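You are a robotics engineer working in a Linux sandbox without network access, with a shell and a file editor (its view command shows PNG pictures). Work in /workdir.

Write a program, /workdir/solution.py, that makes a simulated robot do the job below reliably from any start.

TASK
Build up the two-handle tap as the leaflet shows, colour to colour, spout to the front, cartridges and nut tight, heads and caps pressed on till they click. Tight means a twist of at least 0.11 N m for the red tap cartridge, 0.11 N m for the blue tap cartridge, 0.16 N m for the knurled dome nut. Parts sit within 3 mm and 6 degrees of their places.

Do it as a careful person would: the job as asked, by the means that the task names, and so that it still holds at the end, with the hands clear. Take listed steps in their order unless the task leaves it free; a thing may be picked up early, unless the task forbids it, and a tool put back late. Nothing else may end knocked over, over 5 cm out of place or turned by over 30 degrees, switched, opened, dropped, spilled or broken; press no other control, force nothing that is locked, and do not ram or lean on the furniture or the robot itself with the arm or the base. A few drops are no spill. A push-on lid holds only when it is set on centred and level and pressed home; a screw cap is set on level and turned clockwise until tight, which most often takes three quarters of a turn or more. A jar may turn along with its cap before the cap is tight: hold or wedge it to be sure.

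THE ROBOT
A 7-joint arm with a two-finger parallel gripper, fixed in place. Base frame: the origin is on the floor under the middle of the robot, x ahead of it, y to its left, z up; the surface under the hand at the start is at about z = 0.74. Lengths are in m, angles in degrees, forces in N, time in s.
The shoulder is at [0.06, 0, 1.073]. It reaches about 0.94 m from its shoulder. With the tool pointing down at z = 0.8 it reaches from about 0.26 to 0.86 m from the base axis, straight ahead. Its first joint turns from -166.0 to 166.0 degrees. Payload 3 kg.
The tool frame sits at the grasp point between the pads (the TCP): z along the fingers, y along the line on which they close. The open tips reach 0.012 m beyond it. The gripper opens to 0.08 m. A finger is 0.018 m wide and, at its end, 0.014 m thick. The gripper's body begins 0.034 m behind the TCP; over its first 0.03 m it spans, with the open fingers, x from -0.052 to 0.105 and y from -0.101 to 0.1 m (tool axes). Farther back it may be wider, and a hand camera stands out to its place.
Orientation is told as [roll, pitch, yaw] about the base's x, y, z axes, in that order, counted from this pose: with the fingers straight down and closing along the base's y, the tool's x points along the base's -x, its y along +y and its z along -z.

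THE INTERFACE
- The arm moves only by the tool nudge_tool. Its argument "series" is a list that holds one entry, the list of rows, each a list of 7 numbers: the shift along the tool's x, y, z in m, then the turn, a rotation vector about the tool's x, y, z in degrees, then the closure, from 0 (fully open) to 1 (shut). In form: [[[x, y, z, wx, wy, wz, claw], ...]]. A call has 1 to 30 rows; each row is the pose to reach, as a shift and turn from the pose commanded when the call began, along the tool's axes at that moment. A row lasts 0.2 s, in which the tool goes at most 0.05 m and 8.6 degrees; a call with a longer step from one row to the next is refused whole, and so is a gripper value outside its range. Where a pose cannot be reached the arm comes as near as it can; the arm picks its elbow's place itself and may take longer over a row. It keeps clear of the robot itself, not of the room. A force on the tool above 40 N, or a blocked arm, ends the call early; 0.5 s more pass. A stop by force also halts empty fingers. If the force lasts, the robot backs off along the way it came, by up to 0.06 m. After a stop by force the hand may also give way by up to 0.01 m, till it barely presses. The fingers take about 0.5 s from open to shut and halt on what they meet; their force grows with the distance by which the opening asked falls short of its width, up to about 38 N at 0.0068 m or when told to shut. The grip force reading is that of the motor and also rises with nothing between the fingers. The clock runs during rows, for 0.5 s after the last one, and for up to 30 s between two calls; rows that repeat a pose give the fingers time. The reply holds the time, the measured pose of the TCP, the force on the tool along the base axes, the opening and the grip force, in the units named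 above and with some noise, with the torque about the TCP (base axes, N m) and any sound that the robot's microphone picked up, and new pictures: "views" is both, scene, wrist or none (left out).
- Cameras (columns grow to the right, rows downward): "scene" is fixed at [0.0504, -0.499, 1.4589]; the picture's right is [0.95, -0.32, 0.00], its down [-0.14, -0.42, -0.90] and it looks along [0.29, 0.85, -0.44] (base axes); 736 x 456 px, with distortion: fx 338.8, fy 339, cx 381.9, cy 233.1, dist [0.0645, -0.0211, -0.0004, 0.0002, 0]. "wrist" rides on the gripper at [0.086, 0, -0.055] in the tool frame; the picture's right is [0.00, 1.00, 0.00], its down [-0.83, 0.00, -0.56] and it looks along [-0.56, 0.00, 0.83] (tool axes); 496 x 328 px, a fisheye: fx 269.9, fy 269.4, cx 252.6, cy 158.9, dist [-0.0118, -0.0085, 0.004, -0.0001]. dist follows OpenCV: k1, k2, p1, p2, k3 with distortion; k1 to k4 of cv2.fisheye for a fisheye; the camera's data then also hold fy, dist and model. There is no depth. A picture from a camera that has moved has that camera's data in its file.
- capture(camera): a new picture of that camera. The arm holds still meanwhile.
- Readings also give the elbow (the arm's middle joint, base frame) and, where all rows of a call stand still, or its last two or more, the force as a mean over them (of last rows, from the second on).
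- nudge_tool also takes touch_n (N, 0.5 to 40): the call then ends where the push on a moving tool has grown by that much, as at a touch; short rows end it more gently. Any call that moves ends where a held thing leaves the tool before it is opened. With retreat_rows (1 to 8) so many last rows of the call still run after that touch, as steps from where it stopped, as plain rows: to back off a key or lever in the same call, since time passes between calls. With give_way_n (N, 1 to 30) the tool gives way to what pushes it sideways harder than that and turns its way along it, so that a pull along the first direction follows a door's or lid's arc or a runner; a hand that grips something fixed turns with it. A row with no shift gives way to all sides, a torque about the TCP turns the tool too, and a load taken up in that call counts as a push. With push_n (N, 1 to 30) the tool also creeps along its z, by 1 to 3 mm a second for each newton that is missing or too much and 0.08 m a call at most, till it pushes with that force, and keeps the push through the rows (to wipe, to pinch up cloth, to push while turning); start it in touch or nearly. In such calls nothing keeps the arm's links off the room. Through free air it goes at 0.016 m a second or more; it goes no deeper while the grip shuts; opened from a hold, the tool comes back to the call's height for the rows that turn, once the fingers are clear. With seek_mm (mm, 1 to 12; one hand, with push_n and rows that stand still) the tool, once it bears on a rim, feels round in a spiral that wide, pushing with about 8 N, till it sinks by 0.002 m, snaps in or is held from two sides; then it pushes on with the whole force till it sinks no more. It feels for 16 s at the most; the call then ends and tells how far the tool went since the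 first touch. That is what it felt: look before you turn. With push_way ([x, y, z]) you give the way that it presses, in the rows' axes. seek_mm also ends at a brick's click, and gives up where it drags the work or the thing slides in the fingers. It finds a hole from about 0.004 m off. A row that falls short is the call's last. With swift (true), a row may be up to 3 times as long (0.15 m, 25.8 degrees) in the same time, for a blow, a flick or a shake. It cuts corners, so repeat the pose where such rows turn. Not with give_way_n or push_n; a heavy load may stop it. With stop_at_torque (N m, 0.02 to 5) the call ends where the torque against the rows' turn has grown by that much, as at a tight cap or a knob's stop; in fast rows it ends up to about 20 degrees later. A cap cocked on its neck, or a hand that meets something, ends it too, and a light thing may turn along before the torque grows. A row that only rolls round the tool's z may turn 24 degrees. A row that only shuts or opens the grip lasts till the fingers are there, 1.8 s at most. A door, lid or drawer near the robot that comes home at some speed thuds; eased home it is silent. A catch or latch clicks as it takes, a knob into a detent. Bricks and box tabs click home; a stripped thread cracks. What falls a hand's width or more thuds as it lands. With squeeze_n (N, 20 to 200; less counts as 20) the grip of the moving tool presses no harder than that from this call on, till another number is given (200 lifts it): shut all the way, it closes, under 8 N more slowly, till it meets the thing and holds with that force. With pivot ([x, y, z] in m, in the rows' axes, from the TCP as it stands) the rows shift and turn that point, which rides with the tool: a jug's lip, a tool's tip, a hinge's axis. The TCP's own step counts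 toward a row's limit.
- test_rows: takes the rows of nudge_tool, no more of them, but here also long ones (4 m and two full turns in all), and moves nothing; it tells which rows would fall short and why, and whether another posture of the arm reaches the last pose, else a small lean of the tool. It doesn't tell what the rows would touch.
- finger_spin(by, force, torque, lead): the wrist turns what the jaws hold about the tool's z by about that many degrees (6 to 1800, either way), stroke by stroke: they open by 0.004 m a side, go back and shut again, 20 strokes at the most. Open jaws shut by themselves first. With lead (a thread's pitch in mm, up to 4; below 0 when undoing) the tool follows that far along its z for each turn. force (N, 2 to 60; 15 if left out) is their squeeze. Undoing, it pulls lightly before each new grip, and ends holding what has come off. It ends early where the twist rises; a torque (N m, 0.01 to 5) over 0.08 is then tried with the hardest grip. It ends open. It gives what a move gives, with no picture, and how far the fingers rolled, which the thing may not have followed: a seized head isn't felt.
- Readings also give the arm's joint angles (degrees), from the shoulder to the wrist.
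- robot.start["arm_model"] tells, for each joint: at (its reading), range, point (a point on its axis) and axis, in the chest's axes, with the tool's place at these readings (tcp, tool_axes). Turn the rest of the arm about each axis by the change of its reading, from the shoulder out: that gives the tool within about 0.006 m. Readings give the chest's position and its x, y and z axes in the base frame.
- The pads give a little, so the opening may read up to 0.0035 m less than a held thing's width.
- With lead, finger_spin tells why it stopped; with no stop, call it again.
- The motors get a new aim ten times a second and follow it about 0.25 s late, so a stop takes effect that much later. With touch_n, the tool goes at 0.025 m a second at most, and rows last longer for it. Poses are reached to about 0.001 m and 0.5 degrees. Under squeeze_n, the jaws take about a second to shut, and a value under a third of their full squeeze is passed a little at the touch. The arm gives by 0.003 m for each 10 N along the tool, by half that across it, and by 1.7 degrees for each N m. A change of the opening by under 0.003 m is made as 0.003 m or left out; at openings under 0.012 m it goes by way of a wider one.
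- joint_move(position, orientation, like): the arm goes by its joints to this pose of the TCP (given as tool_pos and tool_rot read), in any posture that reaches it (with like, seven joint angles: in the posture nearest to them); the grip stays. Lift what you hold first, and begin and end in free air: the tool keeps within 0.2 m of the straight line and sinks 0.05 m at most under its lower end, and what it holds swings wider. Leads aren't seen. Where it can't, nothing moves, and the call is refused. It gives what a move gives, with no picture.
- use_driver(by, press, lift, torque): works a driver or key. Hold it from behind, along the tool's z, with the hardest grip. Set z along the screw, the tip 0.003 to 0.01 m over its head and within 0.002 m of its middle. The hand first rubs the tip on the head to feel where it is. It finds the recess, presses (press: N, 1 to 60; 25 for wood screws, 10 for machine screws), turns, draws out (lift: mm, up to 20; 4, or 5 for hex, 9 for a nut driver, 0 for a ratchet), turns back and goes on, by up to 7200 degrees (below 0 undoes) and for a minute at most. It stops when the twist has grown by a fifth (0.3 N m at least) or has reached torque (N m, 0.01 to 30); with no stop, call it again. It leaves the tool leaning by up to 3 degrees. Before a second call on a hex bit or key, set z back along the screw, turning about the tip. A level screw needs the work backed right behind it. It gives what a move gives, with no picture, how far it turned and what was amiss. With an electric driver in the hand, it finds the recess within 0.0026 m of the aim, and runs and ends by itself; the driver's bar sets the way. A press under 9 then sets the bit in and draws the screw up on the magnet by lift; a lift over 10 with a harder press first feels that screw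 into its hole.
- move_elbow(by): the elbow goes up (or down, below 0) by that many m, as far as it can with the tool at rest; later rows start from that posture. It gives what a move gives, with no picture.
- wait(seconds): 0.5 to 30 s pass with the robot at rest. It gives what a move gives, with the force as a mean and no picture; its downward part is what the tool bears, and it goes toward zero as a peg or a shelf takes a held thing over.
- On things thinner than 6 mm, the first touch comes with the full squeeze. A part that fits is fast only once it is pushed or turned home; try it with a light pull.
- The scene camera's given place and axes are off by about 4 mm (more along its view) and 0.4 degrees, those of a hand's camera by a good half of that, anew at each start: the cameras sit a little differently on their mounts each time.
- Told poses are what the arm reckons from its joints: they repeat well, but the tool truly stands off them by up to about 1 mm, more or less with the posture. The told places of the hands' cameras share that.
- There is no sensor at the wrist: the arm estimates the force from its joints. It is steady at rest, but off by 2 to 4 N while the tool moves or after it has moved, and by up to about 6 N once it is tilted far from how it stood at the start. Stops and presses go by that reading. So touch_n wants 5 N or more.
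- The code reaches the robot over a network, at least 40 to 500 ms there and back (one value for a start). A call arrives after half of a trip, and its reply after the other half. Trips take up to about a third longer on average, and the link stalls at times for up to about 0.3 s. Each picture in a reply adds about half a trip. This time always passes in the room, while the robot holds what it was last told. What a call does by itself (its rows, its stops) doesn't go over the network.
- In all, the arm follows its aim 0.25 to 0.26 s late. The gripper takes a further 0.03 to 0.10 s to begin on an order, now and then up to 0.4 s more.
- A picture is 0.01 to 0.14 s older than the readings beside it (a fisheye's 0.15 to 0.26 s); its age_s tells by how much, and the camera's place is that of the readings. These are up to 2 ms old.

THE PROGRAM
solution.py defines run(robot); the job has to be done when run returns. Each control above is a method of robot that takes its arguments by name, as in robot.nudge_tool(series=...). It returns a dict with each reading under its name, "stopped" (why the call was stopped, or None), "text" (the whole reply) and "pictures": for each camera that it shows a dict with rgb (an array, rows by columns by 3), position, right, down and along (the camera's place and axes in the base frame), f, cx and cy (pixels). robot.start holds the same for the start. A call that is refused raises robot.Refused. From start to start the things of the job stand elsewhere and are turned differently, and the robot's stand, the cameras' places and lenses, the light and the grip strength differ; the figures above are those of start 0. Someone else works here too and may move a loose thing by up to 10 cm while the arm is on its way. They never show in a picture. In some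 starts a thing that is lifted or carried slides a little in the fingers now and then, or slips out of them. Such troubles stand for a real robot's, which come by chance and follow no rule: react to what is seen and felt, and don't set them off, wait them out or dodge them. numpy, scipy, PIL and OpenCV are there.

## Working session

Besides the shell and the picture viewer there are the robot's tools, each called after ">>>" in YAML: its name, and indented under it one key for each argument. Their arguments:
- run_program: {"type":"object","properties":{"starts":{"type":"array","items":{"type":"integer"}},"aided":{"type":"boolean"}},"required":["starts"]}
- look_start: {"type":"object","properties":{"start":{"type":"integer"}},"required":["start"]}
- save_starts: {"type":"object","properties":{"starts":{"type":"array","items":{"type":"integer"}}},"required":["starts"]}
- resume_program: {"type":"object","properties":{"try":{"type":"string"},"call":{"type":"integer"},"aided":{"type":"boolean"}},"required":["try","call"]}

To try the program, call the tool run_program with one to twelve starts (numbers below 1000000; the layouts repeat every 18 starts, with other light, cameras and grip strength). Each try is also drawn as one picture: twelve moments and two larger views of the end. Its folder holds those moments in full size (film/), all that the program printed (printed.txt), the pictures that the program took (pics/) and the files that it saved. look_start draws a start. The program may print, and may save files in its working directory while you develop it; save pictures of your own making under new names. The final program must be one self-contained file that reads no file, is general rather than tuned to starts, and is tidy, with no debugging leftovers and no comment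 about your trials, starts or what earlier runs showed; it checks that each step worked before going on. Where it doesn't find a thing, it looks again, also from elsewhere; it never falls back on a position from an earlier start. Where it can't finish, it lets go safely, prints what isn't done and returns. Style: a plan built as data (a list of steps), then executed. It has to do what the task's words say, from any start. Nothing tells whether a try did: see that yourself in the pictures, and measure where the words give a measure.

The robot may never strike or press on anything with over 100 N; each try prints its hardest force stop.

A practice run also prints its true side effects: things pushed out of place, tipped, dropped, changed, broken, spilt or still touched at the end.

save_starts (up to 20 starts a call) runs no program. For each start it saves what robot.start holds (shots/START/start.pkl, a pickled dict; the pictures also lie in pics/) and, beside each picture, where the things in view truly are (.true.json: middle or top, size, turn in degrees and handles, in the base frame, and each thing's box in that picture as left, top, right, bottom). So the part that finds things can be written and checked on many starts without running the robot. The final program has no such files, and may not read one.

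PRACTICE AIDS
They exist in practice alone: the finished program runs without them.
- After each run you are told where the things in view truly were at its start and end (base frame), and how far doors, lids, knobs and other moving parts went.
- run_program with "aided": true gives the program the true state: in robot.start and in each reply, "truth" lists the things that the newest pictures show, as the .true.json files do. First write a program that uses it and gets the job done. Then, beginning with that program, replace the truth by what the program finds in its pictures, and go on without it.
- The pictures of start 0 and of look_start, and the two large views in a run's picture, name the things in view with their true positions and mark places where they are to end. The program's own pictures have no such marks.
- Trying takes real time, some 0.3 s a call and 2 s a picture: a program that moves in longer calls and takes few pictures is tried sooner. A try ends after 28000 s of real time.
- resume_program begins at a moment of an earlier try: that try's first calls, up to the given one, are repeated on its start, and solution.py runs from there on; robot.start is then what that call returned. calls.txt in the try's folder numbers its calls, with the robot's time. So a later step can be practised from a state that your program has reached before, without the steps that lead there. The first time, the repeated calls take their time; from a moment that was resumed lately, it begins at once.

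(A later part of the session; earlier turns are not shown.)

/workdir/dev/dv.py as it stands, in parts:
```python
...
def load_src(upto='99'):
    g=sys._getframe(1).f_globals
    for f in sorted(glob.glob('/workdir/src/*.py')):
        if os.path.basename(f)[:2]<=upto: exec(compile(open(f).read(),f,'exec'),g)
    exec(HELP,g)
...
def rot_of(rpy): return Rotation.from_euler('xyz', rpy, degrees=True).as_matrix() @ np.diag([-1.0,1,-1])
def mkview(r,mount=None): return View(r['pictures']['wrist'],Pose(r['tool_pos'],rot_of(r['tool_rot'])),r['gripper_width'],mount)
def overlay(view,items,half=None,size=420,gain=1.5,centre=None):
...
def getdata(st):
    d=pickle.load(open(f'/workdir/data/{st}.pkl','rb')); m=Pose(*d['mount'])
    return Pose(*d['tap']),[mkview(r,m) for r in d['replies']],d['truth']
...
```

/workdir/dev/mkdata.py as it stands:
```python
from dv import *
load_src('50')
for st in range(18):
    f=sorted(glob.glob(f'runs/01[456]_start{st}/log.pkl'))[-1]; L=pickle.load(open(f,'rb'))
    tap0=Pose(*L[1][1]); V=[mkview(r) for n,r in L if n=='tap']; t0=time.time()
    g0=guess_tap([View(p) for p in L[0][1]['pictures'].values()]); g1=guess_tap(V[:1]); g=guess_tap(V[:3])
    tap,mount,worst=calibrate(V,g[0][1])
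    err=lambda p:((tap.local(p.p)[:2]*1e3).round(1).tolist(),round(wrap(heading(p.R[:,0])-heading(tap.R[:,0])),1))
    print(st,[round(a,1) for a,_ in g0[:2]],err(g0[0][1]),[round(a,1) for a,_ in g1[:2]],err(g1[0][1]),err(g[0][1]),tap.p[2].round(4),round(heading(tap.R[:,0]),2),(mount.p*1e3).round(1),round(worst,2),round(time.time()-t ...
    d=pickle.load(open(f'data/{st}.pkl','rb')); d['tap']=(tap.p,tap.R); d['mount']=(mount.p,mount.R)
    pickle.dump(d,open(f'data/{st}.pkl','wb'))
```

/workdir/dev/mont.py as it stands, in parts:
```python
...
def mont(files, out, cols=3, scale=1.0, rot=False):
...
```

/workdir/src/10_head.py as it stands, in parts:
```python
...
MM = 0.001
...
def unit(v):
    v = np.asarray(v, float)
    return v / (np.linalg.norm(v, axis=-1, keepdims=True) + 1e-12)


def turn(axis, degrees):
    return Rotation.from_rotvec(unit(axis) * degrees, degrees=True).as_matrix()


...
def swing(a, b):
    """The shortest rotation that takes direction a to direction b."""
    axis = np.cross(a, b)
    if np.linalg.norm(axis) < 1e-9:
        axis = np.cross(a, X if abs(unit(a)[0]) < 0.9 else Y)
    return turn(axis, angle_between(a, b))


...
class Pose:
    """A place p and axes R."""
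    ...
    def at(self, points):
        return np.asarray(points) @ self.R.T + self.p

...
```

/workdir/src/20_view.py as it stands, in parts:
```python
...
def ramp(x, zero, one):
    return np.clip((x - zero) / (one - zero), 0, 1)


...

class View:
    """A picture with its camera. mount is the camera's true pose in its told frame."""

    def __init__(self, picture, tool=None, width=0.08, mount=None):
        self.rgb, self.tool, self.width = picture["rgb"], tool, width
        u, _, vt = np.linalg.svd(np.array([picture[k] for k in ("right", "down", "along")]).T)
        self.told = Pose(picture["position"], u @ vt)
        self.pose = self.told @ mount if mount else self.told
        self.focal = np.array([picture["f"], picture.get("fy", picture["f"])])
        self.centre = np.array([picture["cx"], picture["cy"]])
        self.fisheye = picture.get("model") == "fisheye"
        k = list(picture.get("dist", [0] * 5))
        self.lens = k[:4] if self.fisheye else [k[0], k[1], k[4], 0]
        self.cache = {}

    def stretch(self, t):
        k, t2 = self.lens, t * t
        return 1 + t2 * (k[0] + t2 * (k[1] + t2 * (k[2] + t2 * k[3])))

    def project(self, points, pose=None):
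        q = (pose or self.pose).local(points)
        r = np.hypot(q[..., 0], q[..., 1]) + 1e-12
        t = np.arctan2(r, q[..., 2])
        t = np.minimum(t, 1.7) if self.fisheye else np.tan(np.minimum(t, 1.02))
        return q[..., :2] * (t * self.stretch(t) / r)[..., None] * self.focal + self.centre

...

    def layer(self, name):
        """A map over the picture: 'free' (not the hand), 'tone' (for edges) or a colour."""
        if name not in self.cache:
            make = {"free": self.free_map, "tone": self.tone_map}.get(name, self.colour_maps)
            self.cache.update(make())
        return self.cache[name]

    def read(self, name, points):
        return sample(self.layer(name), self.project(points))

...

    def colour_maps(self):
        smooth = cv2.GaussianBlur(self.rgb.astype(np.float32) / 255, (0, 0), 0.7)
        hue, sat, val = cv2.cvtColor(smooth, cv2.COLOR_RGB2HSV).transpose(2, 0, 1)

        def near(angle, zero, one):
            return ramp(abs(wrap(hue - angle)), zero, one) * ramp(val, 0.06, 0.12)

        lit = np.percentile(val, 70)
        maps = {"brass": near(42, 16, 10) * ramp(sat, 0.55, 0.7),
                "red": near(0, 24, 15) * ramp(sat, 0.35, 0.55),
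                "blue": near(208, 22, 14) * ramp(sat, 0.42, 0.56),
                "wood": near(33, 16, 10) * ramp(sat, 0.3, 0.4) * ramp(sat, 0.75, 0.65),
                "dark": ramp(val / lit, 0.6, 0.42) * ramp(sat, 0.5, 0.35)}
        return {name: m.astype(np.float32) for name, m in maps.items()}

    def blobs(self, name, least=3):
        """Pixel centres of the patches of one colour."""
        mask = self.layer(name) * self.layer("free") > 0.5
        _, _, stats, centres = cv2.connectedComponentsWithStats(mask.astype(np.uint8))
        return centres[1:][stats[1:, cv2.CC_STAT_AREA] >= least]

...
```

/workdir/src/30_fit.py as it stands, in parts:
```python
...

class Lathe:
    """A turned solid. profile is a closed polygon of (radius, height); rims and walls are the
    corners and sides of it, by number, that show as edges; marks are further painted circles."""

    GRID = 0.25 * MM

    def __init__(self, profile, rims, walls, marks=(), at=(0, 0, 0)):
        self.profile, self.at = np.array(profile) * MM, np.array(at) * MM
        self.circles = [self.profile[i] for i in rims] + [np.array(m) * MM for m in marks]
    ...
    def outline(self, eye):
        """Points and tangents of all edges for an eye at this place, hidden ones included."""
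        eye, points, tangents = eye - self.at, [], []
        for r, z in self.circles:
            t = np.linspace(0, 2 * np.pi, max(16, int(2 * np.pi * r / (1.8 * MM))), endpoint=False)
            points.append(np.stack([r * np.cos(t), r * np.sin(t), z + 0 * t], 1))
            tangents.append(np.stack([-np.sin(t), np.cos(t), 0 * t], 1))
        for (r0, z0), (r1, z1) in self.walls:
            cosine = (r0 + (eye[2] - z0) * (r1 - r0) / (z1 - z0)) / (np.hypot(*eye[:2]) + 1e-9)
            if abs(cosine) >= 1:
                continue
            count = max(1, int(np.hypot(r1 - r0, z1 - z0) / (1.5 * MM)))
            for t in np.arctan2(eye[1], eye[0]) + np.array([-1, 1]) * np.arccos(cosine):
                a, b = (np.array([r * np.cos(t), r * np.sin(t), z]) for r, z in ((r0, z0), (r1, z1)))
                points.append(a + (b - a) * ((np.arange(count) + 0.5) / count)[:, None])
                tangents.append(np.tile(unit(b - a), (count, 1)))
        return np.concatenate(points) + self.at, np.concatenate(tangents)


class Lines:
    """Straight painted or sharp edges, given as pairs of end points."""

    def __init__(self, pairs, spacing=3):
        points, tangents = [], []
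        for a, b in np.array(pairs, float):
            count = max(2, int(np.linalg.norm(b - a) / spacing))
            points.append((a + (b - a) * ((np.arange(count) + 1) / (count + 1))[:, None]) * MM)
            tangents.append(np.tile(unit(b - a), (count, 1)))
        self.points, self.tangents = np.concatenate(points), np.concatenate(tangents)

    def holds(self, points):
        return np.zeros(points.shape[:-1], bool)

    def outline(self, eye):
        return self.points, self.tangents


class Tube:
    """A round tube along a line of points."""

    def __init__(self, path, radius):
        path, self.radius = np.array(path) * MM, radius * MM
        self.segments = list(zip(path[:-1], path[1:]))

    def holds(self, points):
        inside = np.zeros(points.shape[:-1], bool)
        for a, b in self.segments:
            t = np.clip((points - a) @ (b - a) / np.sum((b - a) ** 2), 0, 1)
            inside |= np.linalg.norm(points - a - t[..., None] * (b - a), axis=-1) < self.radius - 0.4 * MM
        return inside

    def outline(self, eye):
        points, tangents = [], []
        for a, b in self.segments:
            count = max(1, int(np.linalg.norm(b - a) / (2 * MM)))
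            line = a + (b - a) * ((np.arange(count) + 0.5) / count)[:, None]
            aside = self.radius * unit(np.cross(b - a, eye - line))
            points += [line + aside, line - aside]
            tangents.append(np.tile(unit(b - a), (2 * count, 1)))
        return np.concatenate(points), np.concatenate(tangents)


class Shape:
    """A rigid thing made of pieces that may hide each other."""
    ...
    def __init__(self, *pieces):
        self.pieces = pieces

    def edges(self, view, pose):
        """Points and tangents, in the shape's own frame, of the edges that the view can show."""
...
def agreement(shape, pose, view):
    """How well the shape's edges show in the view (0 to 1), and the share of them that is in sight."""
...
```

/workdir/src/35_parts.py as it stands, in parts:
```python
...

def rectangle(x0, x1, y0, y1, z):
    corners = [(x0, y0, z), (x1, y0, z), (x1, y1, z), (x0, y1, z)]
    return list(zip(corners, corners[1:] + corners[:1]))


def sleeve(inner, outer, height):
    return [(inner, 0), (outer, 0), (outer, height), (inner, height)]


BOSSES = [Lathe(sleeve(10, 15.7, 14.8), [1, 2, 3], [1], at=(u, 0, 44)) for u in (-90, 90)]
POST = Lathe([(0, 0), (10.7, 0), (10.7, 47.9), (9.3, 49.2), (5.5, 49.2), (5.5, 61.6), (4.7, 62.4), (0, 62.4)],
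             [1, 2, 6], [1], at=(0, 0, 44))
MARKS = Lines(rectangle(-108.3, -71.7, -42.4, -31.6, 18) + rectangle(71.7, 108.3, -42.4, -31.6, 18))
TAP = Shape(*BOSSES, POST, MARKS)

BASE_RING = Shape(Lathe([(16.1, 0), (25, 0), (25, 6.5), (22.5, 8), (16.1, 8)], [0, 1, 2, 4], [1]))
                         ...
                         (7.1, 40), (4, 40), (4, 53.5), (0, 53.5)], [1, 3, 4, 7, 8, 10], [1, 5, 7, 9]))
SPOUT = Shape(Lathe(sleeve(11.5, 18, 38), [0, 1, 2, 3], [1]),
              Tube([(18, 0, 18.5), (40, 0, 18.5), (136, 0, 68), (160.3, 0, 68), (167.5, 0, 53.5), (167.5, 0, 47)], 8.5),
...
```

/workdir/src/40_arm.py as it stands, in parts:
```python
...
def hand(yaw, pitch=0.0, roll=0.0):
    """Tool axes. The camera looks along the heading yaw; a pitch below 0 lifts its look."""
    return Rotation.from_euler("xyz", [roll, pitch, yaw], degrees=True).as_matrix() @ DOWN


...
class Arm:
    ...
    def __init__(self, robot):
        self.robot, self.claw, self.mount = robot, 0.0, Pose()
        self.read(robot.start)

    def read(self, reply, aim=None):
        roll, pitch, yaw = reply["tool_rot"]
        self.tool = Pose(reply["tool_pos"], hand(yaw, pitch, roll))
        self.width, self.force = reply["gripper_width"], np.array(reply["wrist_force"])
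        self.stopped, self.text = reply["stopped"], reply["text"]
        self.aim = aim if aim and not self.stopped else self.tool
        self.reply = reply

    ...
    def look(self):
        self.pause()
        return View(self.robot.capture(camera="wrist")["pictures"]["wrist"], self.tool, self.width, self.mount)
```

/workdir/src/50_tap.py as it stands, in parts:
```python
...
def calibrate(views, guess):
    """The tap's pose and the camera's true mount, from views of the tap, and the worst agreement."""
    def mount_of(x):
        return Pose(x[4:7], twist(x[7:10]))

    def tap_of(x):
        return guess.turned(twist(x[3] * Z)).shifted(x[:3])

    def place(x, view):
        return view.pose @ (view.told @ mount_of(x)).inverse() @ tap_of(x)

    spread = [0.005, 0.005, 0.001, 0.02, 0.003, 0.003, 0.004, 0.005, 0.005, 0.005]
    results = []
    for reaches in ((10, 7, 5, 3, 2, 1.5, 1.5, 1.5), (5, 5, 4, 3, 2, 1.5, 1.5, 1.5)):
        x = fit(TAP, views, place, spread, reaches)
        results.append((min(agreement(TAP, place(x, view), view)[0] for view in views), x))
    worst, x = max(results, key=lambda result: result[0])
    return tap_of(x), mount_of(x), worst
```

View /workdir/dev/m.png

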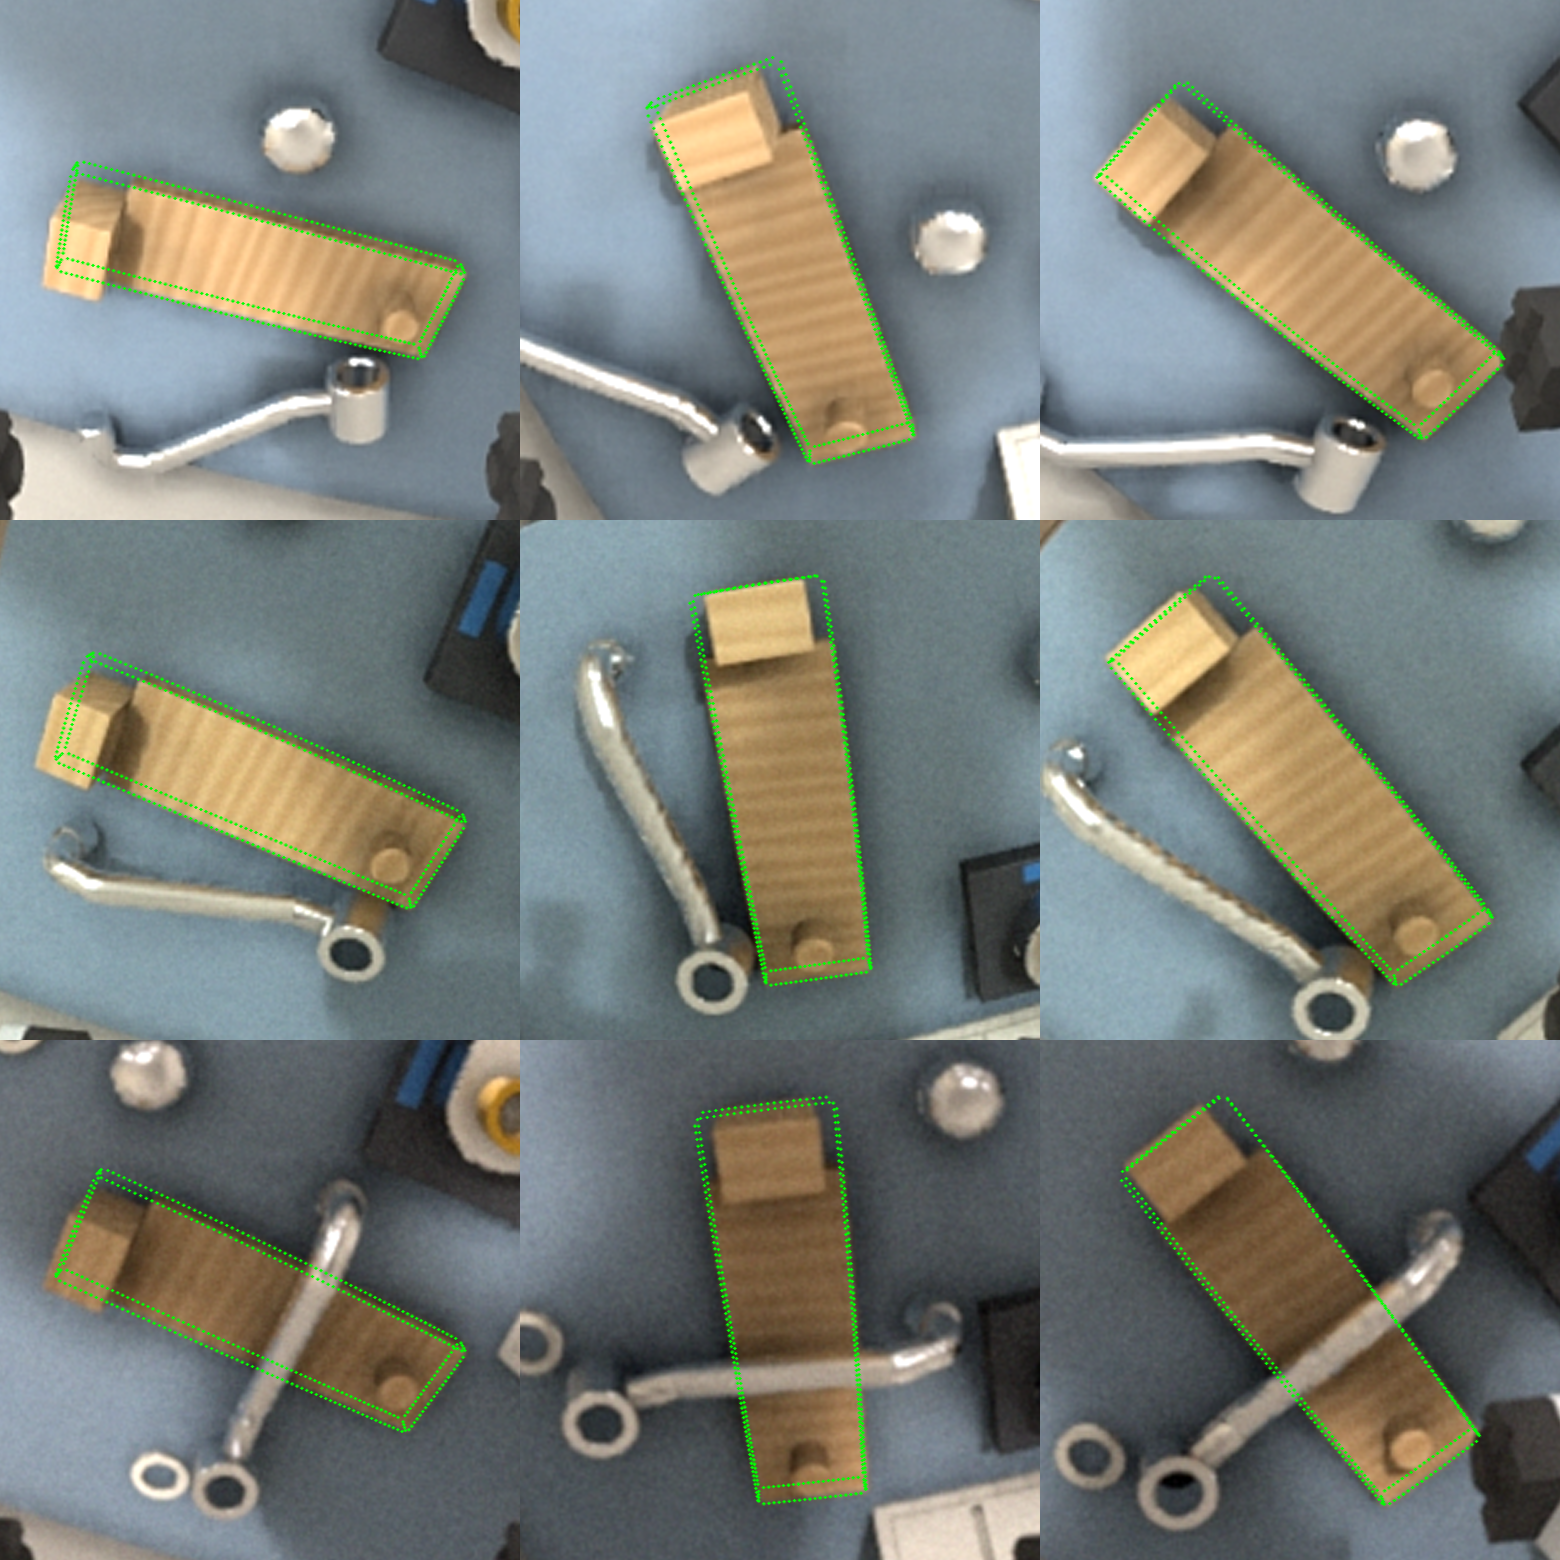

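```bash
cd /workdir && python - <<'E'
import re
s=open('src/20_view.py').read()
a=s.index('    def layer(self, name):'); b=s.index('    def read(self, name, points):')
s=s[:a]+'''    def layer(self, name):
        """A map over the picture: 'free' (not the hand), 'tone' (for edges), 'tint' or a colour."""
        if name not in self.cache:
            make = {"free": self.free_map, "tone": self.tone_map, "tint": self.tint_map}.get(name, self.colour_maps)
            self.cache.update(make())
        return self.cache[name]

'''+s[b:]
a=s.index('    def colour_maps(self):'); b=s.index('    def blobs(self')
s=s[:a]+'''    def tint_map(self):
        """Warmth, greenness and brightness; the first two hardly change with shade."""
        r, g, b = np.log(cv2.GaussianBlur(self.rgb.astype(np.float32), (0, 0), 0.7) + 8).transpose(2, 0, 1)
        return {"tint": np.dstack([r - b, 2 * g - r - b, (r + g + b) / 3])}

    def colour_maps(self):
        warm, green, bright = (self.layer("tint") - [*self.camera.table_tint, 0]).transpose(2, 0, 1)
        maps = {"table": ramp(np.hypot(warm, green), 0.2, 0.09),
                "grey": ramp(warm, 0.08, 0.2) * ramp(warm, 0.58, 0.44) * ramp(abs(green), 0.3, 0.15),
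                "wood": ramp(warm, 0.42, 0.56) * ramp(warm, 1.25, 1.0) * ramp(abs(green - 0.1), 0.28, 0.16),
                "brass": ramp(warm, 0.9, 1.2) * ramp(green, 0.25, 0.45),
                "red": ramp(warm, 0.4, 0.7) * ramp(green, -0.2, -0.5),
                "blue": ramp(warm, -0.18, -0.4) * ramp(green, -0.2, -0.1),
                "dark": ramp(bright - np.percentile(bright, 70), -0.45, -0.8) * ramp(abs(warm - 0.15), 0.5, 0.3)}
        return {name: m.astype(np.float32) for name, m in maps.items()}

'''+s[b:]
a=s.index('class View:'); b=s.index('        self.focal')
s=s[:a]+'''class Camera:
    """What is learnt about a camera: its true pose in its told frame and how it shows the table."""

    def __init__(self, mount=Pose(), table_tint=(-0.1, 0.04)):
        self.mount, self.table_tint = mount, table_tint


class View:
    """A picture with its camera, and the tool pose and opening where it comes from the hand."""

    def __init__(self, picture, camera=Camera(), tool=None, width=0.08):
        self.picture, self.rgb, self.camera, self.tool, self.width = picture, picture["rgb"], camera, tool, width
        u, _, vt = np.linalg.svd(np.array([picture[k] for k in ("right", "down", "along")]).T)
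        self.told = Pose(picture["position"], u @ vt)
        self.pose = self.told @ camera.mount
'''+s[b:]
s=s.replace('''    def stretch(self, t):''','''    def through(self, camera):
        return View(self.picture, camera, self.tool, self.width)

    def stretch(self, t):''')
open('src/20_view.py','w').write(s)

s=open('src/40_arm.py').read()
s=s.replace("self.robot, self.claw, self.mount = robot, 0.0, Pose()","self.robot, self.claw, self.camera = robot, 0.0, Camera()")
s=s.replace('["wrist"], self.tool, self.width, self.mount)','["wrist"], self.camera, self.tool, self.width)')
open('src/40_arm.py','w').write(s)

s=open('src/30_fit.py').read()
s=s.replace('''class Lathe:''','''def ring(radius, z, count):
    t = np.linspace(0, 2 * np.pi, count, endpoint=False)
    return np.stack([radius * np.cos(t), radius * np.sin(t), z + 0 * t], 1)


def line(a, b, spacing):
    return np.linspace(a, b, 2 + int(np.linalg.norm(np.subtract(b, a)) / spacing))


class Lathe:''')
s=s.replace('''            t = np.linspace(0, 2 * np.pi, max(16, int(2 * np.pi * r / (1.8 * MM))), endpoint=False)
            points.append(np.stack([r * np.cos(t), r * np.sin(t), z + 0 * t], 1))
            tangents.append(np.stack([-np.sin(t), np.cos(t), 0 * t], 1))
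''','''            points.append(ring(r, z, max(16, int(2 * np.pi * r / (1.8 * MM)))))
            tangents.append(np.cross(Z, points[-1]) / r)
''')
s=s.replace('''        return np.concatenate(points) + self.at, np.concatenate(tangents)

''','''        return np.concatenate(points) + self.at, np.concatenate(tangents)

    def skin(self):
        rings = np.concatenate([line(a, b, 6 * MM)[:-1] for a, b in zip(self.profile, np.roll(self.profile, -1, 0))])
        return np.concatenate([ring(r, z, 1 + int(2 * np.pi * r / (5 * MM))) for r, z in rings]) + self.at

''')
a=s.index('class Lines:'); b=s.index('class Tube:')
s=s[:a]+'''class Box:
    """A block between two corners; one without height is a painted patch."""

    def __init__(self, low, high, spacing=5):
        self.low, self.high, self.spacing = np.array(low) * MM, np.array(high) * MM, spacing * MM
        corners = np.unique(list(itertools.product(*zip(self.low, self.high))), axis=0)
        edges = [line(a, b, 0.6 * self.spacing)[1:-1] for a, b in itertools.combinations(corners, 2)
                 if np.sum(a != b) == 1 and np.linalg.norm(b - a) > 1.5 * self.spacing]
        self.points = np.concatenate(edges)
        self.tangents = np.concatenate([np.tile(unit(edge[-1] - edge[0]), (len(edge), 1)) for edge in edges])

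    def holds(self, points):
        return np.all((points > self.low + 0.2 * MM) & (points < self.high - 0.2 * MM), -1)

    def outline(self, eye):
        return self.points, self.tangents

    def skin(self):
        points = np.array(list(itertools.product(*(line(a, b, self.spacing) for a, b in zip(self.low, self.high)))))
        return points[~self.holds(points) & ((points[:, 2] > self.low[2]) | (self.high[2] == self.low[2]))]


'''+s[b:]
s=s.replace('''            line = a + (b - a) * ((np.arange(count) + 0.5) / count)[:, None]
            aside = self.radius * unit(np.cross(b - a, eye - line))
            points += [line + aside, line - aside]
            tangents.append(np.tile(unit(b - a), (2 * count, 1)))
        return np.concatenate(points), np.concatenate(tangents)
''','''            middle = a + (b - a) * ((np.arange(count) + 0.5) / count)[:, None]
            aside = self.radius * unit(np.cross(b - a, eye - middle))
            points += [middle + aside, middle - aside]
            tangents.append(np.tile(unit(b - a), (2 * count, 1)))
        return np.concatenate(points), np.concatenate(tangents)

    def skin(self):
        return np.concatenate([at + ring(self.radius, 0, 10) @ swing(Z, b - a).T
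                               for a, b in self.segments for at in line(a, b, 6 * MM)])
''')
s=s.replace('''        self.pieces = pieces
''','''        self.pieces = pieces
        self.skin = np.concatenate([piece.skin() for piece in pieces])
''')
open('src/30_fit.py','w').write(s)

s=open('src/35_parts.py').read()
a=s.index('def rectangle'); b=s.index('def sleeve')
s=s[:a]+s[b:]
s=s.replace('''MARKS = Lines(rectangle(-108.3, -71.7, -42.4, -31.6, 18) + rectangle(71.7, 108.3, -42.4, -31.6, 18))
TAP = Shape(*BOSSES, POST, MARKS)
''','''MARKS = [Box((u - 18.3, -42.4, 18), (u + 18.3, -31.6, 18)) for u in (-90, 90)]
TAP = Shape(*BOSSES, POST, *MARKS)
TAP_BODY = Shape(*BOSSES, POST, Box((-140, -45, 0), (140, 45, 18)), Box((-90, -29, 18), (90, 29, 44)),
                 *(Lathe(sleeve(0, 29, 26), [], [], at=(u, 0, 18)) for u in (-90, 90)))
''')
s=s.replace("SPOUT = Shape(Lathe(sleeve(11.5, 18, 38)","SPOUT = Shape(Lathe(sleeve(11.5, 18, 39)")
s+='''BLOCK = Shape(Box((-50, -28, 0), (50, 28, 16)))
REST = Shape(Box((-30, -77, 0), (30, 106, 14)), Box((-22, -106, 0), (22, -77, 46)),
             Lathe(sleeve(0, 9.5, 18), [2], [1], at=(0, 82, 14)))
'''
open('src/35_parts.py','w').write(s)

s=open('dev/dv.py').read()
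s=s.replace("def mkview(r,mount=None): return View(r['pictures']['wrist'],Pose(r['tool_pos'],rot_of(r['tool_rot'])),r['gripper_width'],mount)","def mkview(r,cam=None): return View(r['pictures']['wrist'],cam or Camera(),Pose(r['tool_pos'],rot_of(r['tool_rot'])),r['gripper_width'])")
s=s.replace("m=Pose(*d['mount'])","m=Camera(Pose(*d['mount']),d.get('tint',(-0.1,0.04)))")
open('dev/dv.py','w').write(s)
s=open('src/50_tap.py').read()
s=s.replace('''    return tap_of(x), mount_of(x), worst
''','''    before = tap_of(x).at(np.array(list(itertools.product(np.arange(-0.2, 0.2, 0.01), np.arange(-0.2, -0.06, 0.01), [0]))))
    tints = np.concatenate([view.read("tint", before)[view.read("free", before) > 0.99] for view in views])
    return tap_of(x), Camera(mount_of(x), np.median(tints, 0)[:2]), worst
''').replace("The tap's pose and the camera's true mount, from views of the tap, and the worst agreement.","The tap's pose and the hand's camera, from views of the tap, and the worst agreement.")
open('src/50_tap.py','w').write(s)
s=open('dev/mkdata.py').read()
s=s.replace("tap,mount,worst=calibrate(V,g[0][1])","tap,cam,worst=calibrate(V,g[0][1]); mount=cam.mount").replace("d['mount']=(mount.p,mount.R)","d['mount']=(mount.p,mount.R); d['tint']=cam.table_tint").replace("round(worst,2),","round(worst,2),cam.table_tint.round(2),")
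open('dev/mkdata.py','w').write(s)
E
python dev/mkdata.py 2>&1 | sed 's/np.float64//g'
cat > dev/p4.py <<'E'
from dv import *
load_src('50')
out=[]
tap,V,T=getdata(8)
for v in V[:6]: out.append(overlay(v,[(Shape(*TAP_BODY.pieces[:5]),tap)],size=600))
mont(out,'dev/m.png',3,1)
E
python dev/p4.py
```

```text
0 [(8.3)] ([4.2, -6.6], (-0.5)) [(6.1), (4.1)] ([4.8, -2.2], (0.0)) ([3.9, -2.1], (-0.5)) 0.7402 -45.18 [ 3.   1.8 -4.1] 0.67 [-0.18  0.02] 0.9
1 [(8.7), (6.0)] ([-4.1, -4.0], (0.1)) [(6.2), (4.3)] ([1.9, -1.4], (0.7)) ([2.4, 0.3], (0.1)) 0.7394 -0.12 [ 1.1 -1.  -2.9] 0.68 [-0.05  0.06] 0.8
2 [(8.6), (6.0)] ([2.9, 0.9], (0.0)) [(6.2), (4.2)] ([1.8, -2.4], (0.0)) ([0.8, 0.4], (-0.5)) 0.7394 -0.04 [ 0.6  0.8 -1.3] 0.68 [-0.12  0.03] 0.8
3 [(8.9), (6.0)] ([5.5, 1.4], (-0.2)) [(6.2), (4.2)] ([3.2, -1.4], (0.4)) ([2.7, 0.3], (-0.1)) 0.7392 -45.0 [ 1.   0.1 -3.7] 0.63 [-0.1   0.05] 1.1
4 [(8.5), (6.0)] ([-3.4, -0.9], (-0.6)) [(6.2), (4.2)] ([1.5, -2.4], (0.1)) ([0.5, -0.4], (-1.1)) 0.7397 -0.03 [ 0.6 -0.1  4.8] 0.66 [-0.11  0.02] 1.0
5 [(9.1), (6.3)] ([1.9, -3.1], (0.4)) [(6.2), (4.2)] ([1.2, -1.4], (0.4)) ([1.1, -0.3], (-0.2)) 0.7388 -44.96 [-0.3 -0.3  0.9] 0.66 [-0.06  0.06] 0.8
6 [(8.2), (5.6)] ([-7.1, -1.7], (-0.1)) [(6.2), (4.1)] ([0.4, -1.4], (-0.1)) ([0.1, 1.4], (-0.1)) 0.7386 0.08 [-0.8 -0.8 -2.5] 0.67 [-0.16  0.03] 0.8
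7 [(8.1), (5.4)] ([-3.7, -4.8], (0.2)) [(6.0), (4.1)] ([2.5, -1.9], (0.2)) ([1.7, -0.2], (0.2)) 0.7396 -0.15 [ 0.3  1.3 -4.3] 0.68 [-0.24  0.05] 0.8
8 [(8.8), (6.0)] ([-3.7, -0.3], (-0.0)) [(6.2), (4.1)] ([0.3, -3.7], (1.1)) ([-0.8, -0.3], (-0.6)) 0.7402 0.02 [0.8 0.5 5.4] 0.66 [-0.18  0.09] 0.8
9 [(6.9), (4.8)] ([-1.4, 0.2], (-0.3)) [(6.1), (4.1)] ([0.0, -2.8], (0.3)) ([-0.5, 0.7], (0.3)) 0.7398 -0.28 [-1.  -0.2 -4.9] 0.61 [-0.14  0.08] 0.8
10 [(8.2), (5.6)] ([-5.0, -1.5], (0.5)) [(6.2), (4.2)] ([2.0, -1.9], (0.5)) ([2.0, 0.1], (-0.1)) 0.7388 0.06 [ 0.8 -1.2 -3. ] 0.66 [-0.1   0.05] 0.8
11 [(8.2), (5.4)] ([3.8, 3.7], (-0.6)) [(6.2), (4.1)] ([3.4, -2.2], (-0.1)) ([3.0, -1.9], (-0.0)) 0.7395 0.04 [ 2.4  1.  -3.7] 0.64 [-0.04  0.03] 0.8
12 [(8.2), (5.4)] ([-0.2, 1.7], (0.3)) [(6.2), (4.1)] ([3.2, -4.9], (0.3)) ([1.5, -1.8], (-0.3)) 0.74 -44.89 [ 1.1  2.4 -0.6] 0.66 [-0.17  0.05] 0.8
13 [(8.2), (5.2)] ([-4.9, -2.1], (0.0)) [(6.1), (4.2)] ([1.1, -3.2], (0.6)) ([0.9, -0.5], (0.0)) 0.7393 -0.0 [ 0.7  1.  -2.3] 0.65 [-0.1   0.06] 0.8
14 [(8.0), (5.2)] ([4.9, 4.7], (-1.5)) [(6.2), (4.2)] ([1.9, -6.2], (0.8)) ([0.2, -1.5], (-0.3)) 0.7395 -44.78 [0.7 1.8 3.7] 0.68 [-0.09 -0.  ] 0.8
15 [(8.5), (5.8)] ([1.0, 0.4], (-0.3)) [(6.2), (4.2)] ([0.0, -2.8], (0.3)) ([0.1, 1.3], (-0.3)) 0.7385 -44.83 [-1.  -1.7 -0.8] 0.63 [-0.06  0.05] 0.8
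16 [(8.5), (5.4)] ([2.5, 0.3], (0.3)) [(6.2), (4.1)] ([2.1, -1.3], (-0.2)) ([1.8, 1.0], (-0.8)) 0.7398 -90.06 [ 0.7  0.1 -1. ] 0.65 [-0.13  0.01] 0.8
17 [(4.2)] ([9.1, 17.5], (-2.4)) [(6.0), (4.1)] ([1.3, 2.0], (-0.1)) ([1.0, 3.3], (-0.7)) 0.7393 0.14 [-0.9 -2.  -5.6] 0.68 [-0.22  0.03] 0.8
```

View /workdir/dev/m.png

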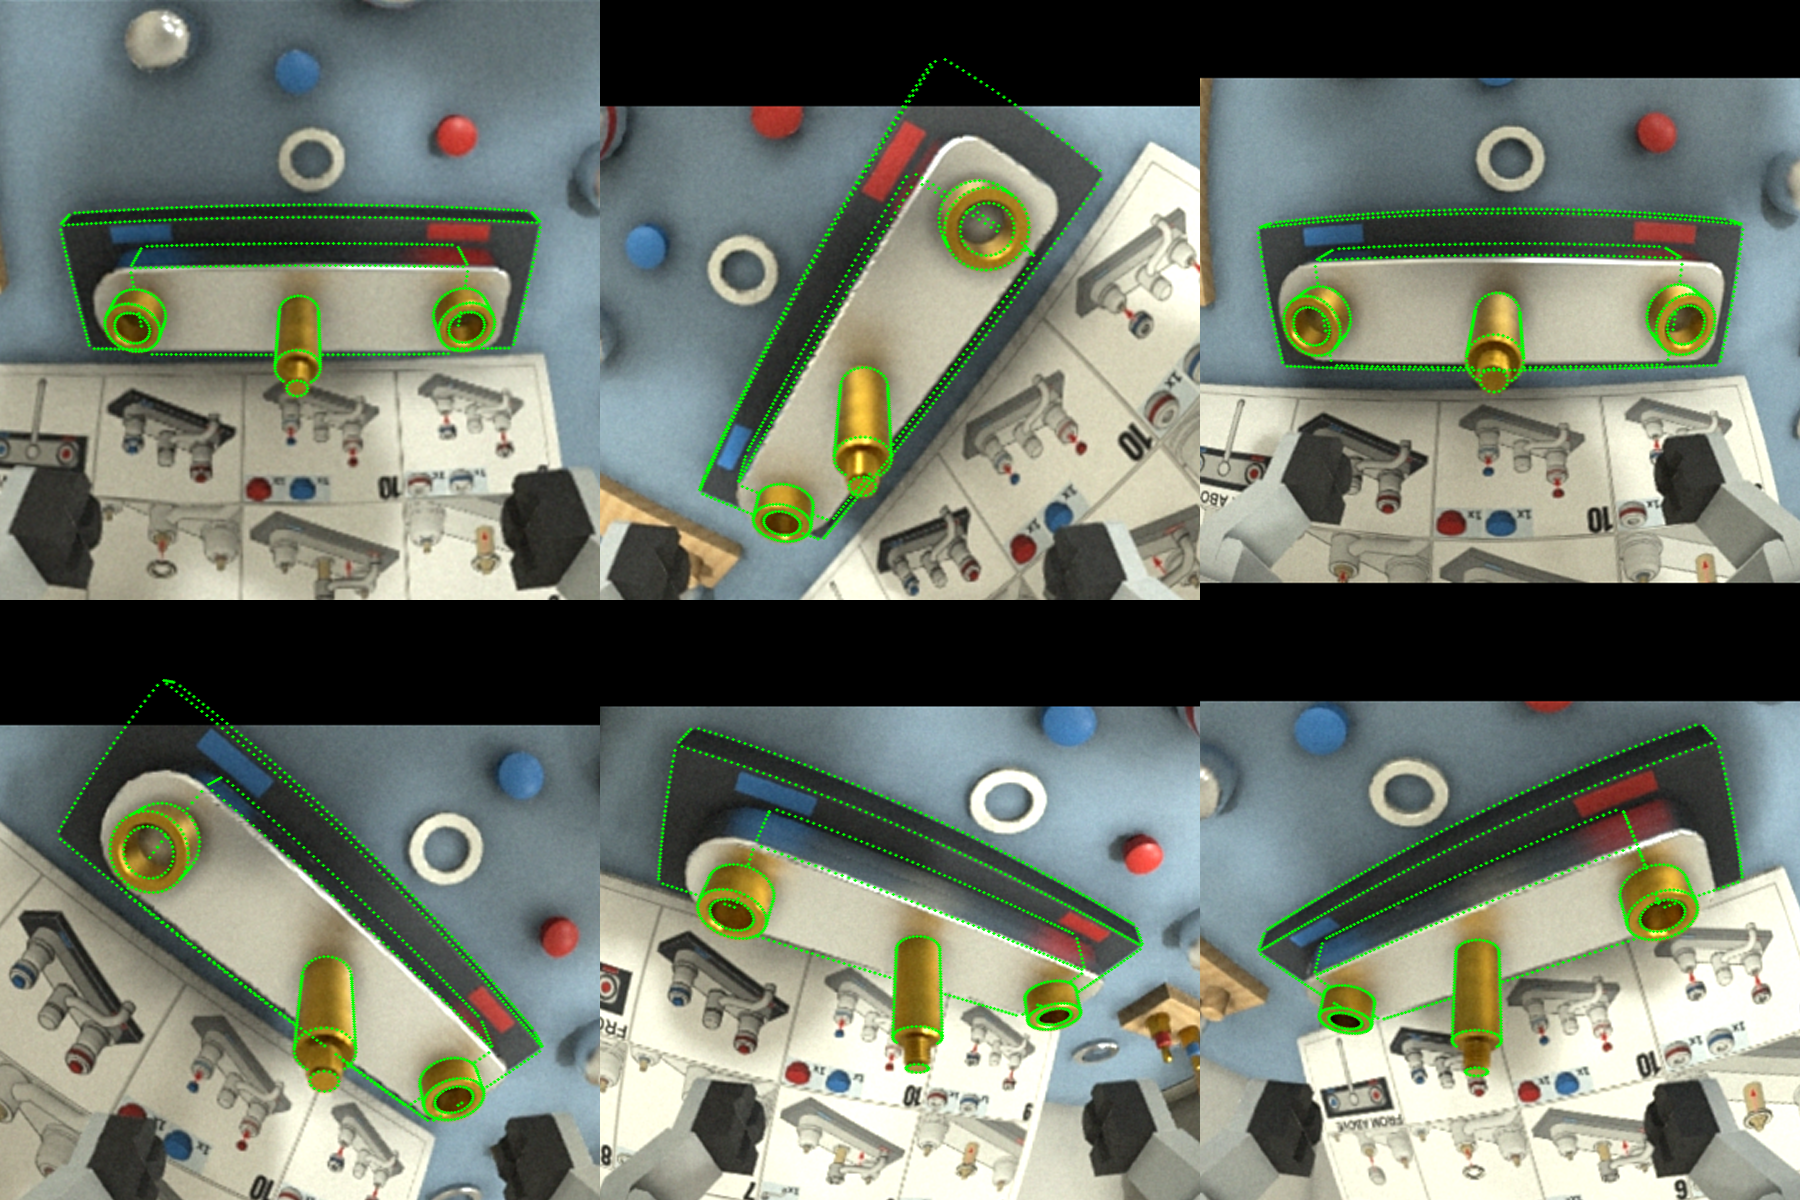

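```bash
cd /workdir && python - <<'E'
s=open('src/35_parts.py').read()
a=s.index('TAP_BODY')
s=s[:a]+'''TAP_BODY = Shape(*BOSSES, POST, Box((-140, -45, 0), (140, 45, 18)), Box((-118, -29, 18), (118, 29, 44)))


def patch(xs, ys, z):
    return np.array(list(itertools.product(xs, ys, [z])), float)


def stack(*points):
    return np.concatenate(points)


def sheath(path, radius):
    """Points round a line of points."""
    return stack(*(p + ring(radius, 0, 6) @ swing(Z, q - p).T for p, q in zip(path[:-1], path[1:])))


class Kind:
    """A kind of loose thing, and how it is told in pictures.

    probes are (colour, weight, points in mm); the very first point is the one searched for.
    rests are the ways it may lie: (pitch, roll, lowest and highest place of its origin in mm).
    yaws is the number of headings to try, 1 for what is round and stands upright.
    """

    def __init__(self, name, count, shape, probes, rests=((0, 0, 0, 0),), yaws=1):
        self.name, self.count, self.shape = name, count, shape
        self.probes = [(colour, weight, np.array(points, float) * MM) for colour, weight, points in probes]
        self.rests = [(turn(Z, yaw) @ turn(Y, pitch) @ turn(X, roll), low * MM, high * MM)
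                      for pitch, roll, low, high in rests
                      for yaw in np.linspace(0, 360, yaws if pitch or not self.round else 1, endpoint=False)]
        low, high = shape.skin.min(0), shape.skin.max(0)
        self.middle, self.size = (low + high) / 2, np.linalg.norm(high - low) / 2

    @property
    def round(self):
        return len(self.shape.pieces) == 1 and isinstance(self.shape.pieces[0], Lathe)


BASE_RING = Kind(
    "base ring", 2, Shape(Lathe([(16.1, 0), (25, 0), (25, 6.5), (22.5, 8), (16.1, 8)], [0, 1, 2, 4], [1])),
    [("grey", 1, ring(20, 8, 16)), ("table", 0.5, ring(8, 4, 6)), ("grey", -0.5, ring(31, 6, 12))])
GLIDE_RING = Kind(
    "glide ring", 2, Shape(Lathe(sleeve(11.3, 18, 5), [0, 1, 2, 3], [1])),
    [("grey", 1, ring(14.6, 4, 12)), ("table", 0.5, ring(4, 4, 4)), ("grey", -0.5, ring(23, 4, 12))])
SHROUD = Kind(
    "shroud", 2, Shape(Lathe([(19, 0), (20.5, 0), (20, 18), (18, 25), (13.2, 32), (7.8, 32), (7.8, 28)], [1, 4, 5], [1, 2, 3])),
    [("grey", 1, ring(11, 32, 12)), ("dark", 0.5, ring(3, 32, 4)), ("grey", -0.5, ring(25, 28, 12))])
NUT = Kind(
    "dome nut", 1, Shape(Lathe([(0, 0), (18, 0), (18, 14), (15.7, 19), (9, 22.5), (0, 23.5)], [1, 2], [1, 2])),
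    [("grey", 1.5, stack(ring(3, 20, 3), ring(11, 20, 9))), ("dark", -0.5, ring(3, 24, 4)), ("grey", -0.5, ring(22, 20, 12))])
HEAD_SHAPE = Shape(Lathe([(0, 0), (22, 0), (22, 25), (19, 28), (8.8, 28), (8.8, 21), (0, 21)], [1, 3, 4], [1],
                         marks=[(22, 15.3), (22, 23.3)]))
CAP_SHAPE = Shape(Lathe([(0, 0), (7.6, 0), (7.6, 6.6), (11, 6.6), (11, 12.8), (6, 14.2), (0, 14.5)], [1, 3, 4], [1, 3]))
CARTRIDGE_SHAPE = Shape(Lathe([(0, 0), (9.3, 0), (9.3, 13.5), (12, 13.5), (12, 16), (10.3, 16), (10.3, 29.5), (7.1, 29.5),
                               (7.1, 40), (4, 40), (4, 53.5), (0, 53.5)], [1, 3, 4, 7, 8, 10], [1, 5, 7, 9]))
HEAD, CAP, CARTRIDGE = {}, {}, {}
for hue, other in (("red", "blue"), ("blue", "red")):
    HEAD[hue] = Kind(f"{hue} head", 1, HEAD_SHAPE, [
        ("grey", 1.3, stack(ring(17, 28, 12), ring(4, 28, 3))), ("grey", -0.5, ring(28, 28, 12)),
        (hue, 1, ring(22, 20, 16)), (other, -1, ring(22, 20, 16))])
    CAP[hue] = Kind(f"{hue} cap", 1, CAP_SHAPE, [
        (hue, 1.5, stack(ring(2, 12, 2), ring(7, 12, 8))), (hue, -1, ring(16, 12, 12))])
    CARTRIDGE[hue] = Kind(f"{hue} cartridge", 1, CARTRIDGE_SHAPE, [
        ("brass", 1, line((0, 0, 20), (0, 0, 14), 3)), (hue, 1.5, line((0, 0, 33), (0, 0, 37), 3)),
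        (other, -1.5, line((0, 0, 33), (0, 0, 37), 3)), ("brass", 0.3, line((0, 0, 46), (0, 0, 51), 3)),
        ("brass", -0.5, stack(ring(17, 20, 6), ring(13, 40, 6)))],
        rests=((0, 0, 3, 3), (102, 0, 14.6, 14.6)), yaws=36)

SPOUT_PATH = np.array([(18, 0, 19), (40, 0, 19), (136, 0, 68), (160.3, 0, 68), (167.5, 0, 53.5), (167.5, 0, 47)])
SPOUT = Kind(
    "spout", 1, Shape(Lathe(sleeve(11.5, 18, 39), [0, 1, 2, 3], [1]), Tube(SPOUT_PATH, 8.5),
                      Lathe(sleeve(0, 10.2, 18), [1], [1], at=(167.5, 0, 29))),
    [("grey", 1.1, stack([(88, 0, 43.5)], line(*SPOUT_PATH[1:3], 12), SPOUT_PATH[3:], [(28, 0, 19)])),
     ("grey", 0.4, stack(ring(14, 36, 8), ring(8, 20, 3))),
     ("grey", -0.7, sheath(line(*SPOUT_PATH[1:3], 25), 18))],
    rests=[(0, 0, 14, 14), (12, 0, 4, 4), (17, 0, 18, 18), (14, 25, 8, 20), (14, -25, 8, 20),
           (2, 80, 12, 24), (2, -80, 12, 24)], yaws=60)
BLOCK = Kind(
    "valve block", 1, Shape(Box((-50, -28, 0), (50, 28, 16))),
    [("wood", 1.5, stack(patch([0], [0], 16), patch([-44, -15, 15, 44], [-22, 22], 16))),
     ("wood", -1, stack(patch([-40, 0, 40], [-37, 37], 16), patch([-59, 59], [-20, 0, 20], 16)))], yaws=48)
REST = Kind(
    "spout rest", 1, Shape(Box((-30, -77, 0), (30, 106, 14)), Box((-22, -106, 0), (22, -77, 46)),
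                           Lathe(sleeve(0, 9.5, 18), [2], [1], at=(0, 82, 14))),
    [("wood", 1.5, stack(patch([-23, 23], range(0, 101, 33), 12), patch([-23, 23], [-35, -70], 12), patch([-15, 15], [-85, -100], 44))),
     ("wood", -1, stack(patch([-39, 39], range(-100, 101, 40), 12), patch([-20, 20], [115], 12)))], yaws=72)
KINDS = [BLOCK, REST, SPOUT, BASE_RING, GLIDE_RING, SHROUD, NUT, *CARTRIDGE.values(), *HEAD.values(), *CAP.values()]
'''
open('src/35_parts.py','w').write(s)
E
cat > src/55_find.py <<'E'


# ---------------------------------------------------------------- finding the loose things

class Volume:
    """The colours that several views give to the cells of a box over the table.

    'solid' is low where any view sees the table through the cell.
    """

    CELL = np.array([2, 2, 4]) * MM
    COLOURS = ("table", "grey", "wood", "brass", "red", "blue", "dark")

    def __init__(self, views, frame, low, high, height=0.1):
        self.frame, self.low = frame, np.array([*low, 0])
        rough = np.ceil((np.subtract(high, low)) / (4 * self.CELL[:2])).astype(int)
        ticks = [self.low[i] + (np.arange(rough[i]) * 4 + 1.5) * self.CELL[i] for i in (0, 1)]
        ground = np.stack([*np.meshgrid(*ticks, indexing="ij"), np.zeros(rough)], -1)
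        size = (4 * rough[::-1]).tolist()
        stacks = [np.dstack([view.layer(c) for c in self.COLOURS] + [np.ones(view.rgb.shape[:2], np.float32)])
                  * view.layer("free")[..., None] for view in views]
        levels = []
        for z in np.arange(0, height + MM, self.CELL[2]):
            points, total, through = frame.at(ground + z * Z), 0, 0
            for view, colours in zip(views, stacks):
                sight = view.pose.p - points
                worth = ramp(unit(sight)[..., 2], 0.35, 0.6) * ramp(np.linalg.norm(sight, axis=-1), 0.6, 0.35)
                px = cv2.resize(view.project(points).astype(np.float32), size)
                seen = cv2.remap(colours, px, None, cv2.INTER_LINEAR)
                through = np.maximum(through, seen[..., 0])
                total = total + seen * cv2.resize(worth.astype(np.float32), size)[..., None]
            mean = total[..., :-1] / (total[..., -1:] + 0.05)
            solid = (1 - through) * (total[..., -1] > 0.3)
            levels.append((np.dstack([mean, solid]) * 255).astype(np.uint8))
        self.cells = dict(zip(self.COLOURS + ("solid",), np.stack(levels, 2).transpose(3, 0, 1, 2).copy()))
        self.shape = self.cells["solid"].shape

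    def index(self, points):
        """Cell numbers of points given in the volume's frame."""
        index = np.rint((points - self.low) / self.CELL).astype(np.int32)
        return tuple(np.clip(index[..., i], 0, self.shape[i] - 1) for i in range(3))

    def merit(self, kind, p, R):
        """How well the colours suit things at the places p with the axes R, in the volume's frame."""
        return sum(weight * self.cells[colour][self.index(p[..., None, :] + points @ np.swapaxes(R, -1, -2))].mean(-1)
                   for colour, weight, points in kind.probes) / 255

    def search(self, kind, allowed, wanted):
        """The likeliest poses of a kind of thing, apart from each other, where allowed[u, v] is true."""
        colour, _, (anchor, *_) = kind.probes[0]
        tries = []
        for R, low, high in kind.rests:
            offset = R @ anchor
            first, last = (self.index((offset[2] + z) * Z)[2] for z in (low, high))
            cells = self.cells[colour][::2, ::2, first:last + 1] * allowed[::2, ::2, None]
            p = self.low + (np.argwhere(cells > 150) * [2, 2, 1] + [0, 0, first]) * self.CELL - offset
            p[:, 2] = np.clip(p[:, 2], low, high)
            merit = self.merit(kind, p, R)
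            tries += [(merit[i], p[i], R) for i in np.argsort(-merit)[:40 if len(kind.rests) == 1 else 4] for _ in [0]]
        return tries
E
echo
```

```text
(no output)
```

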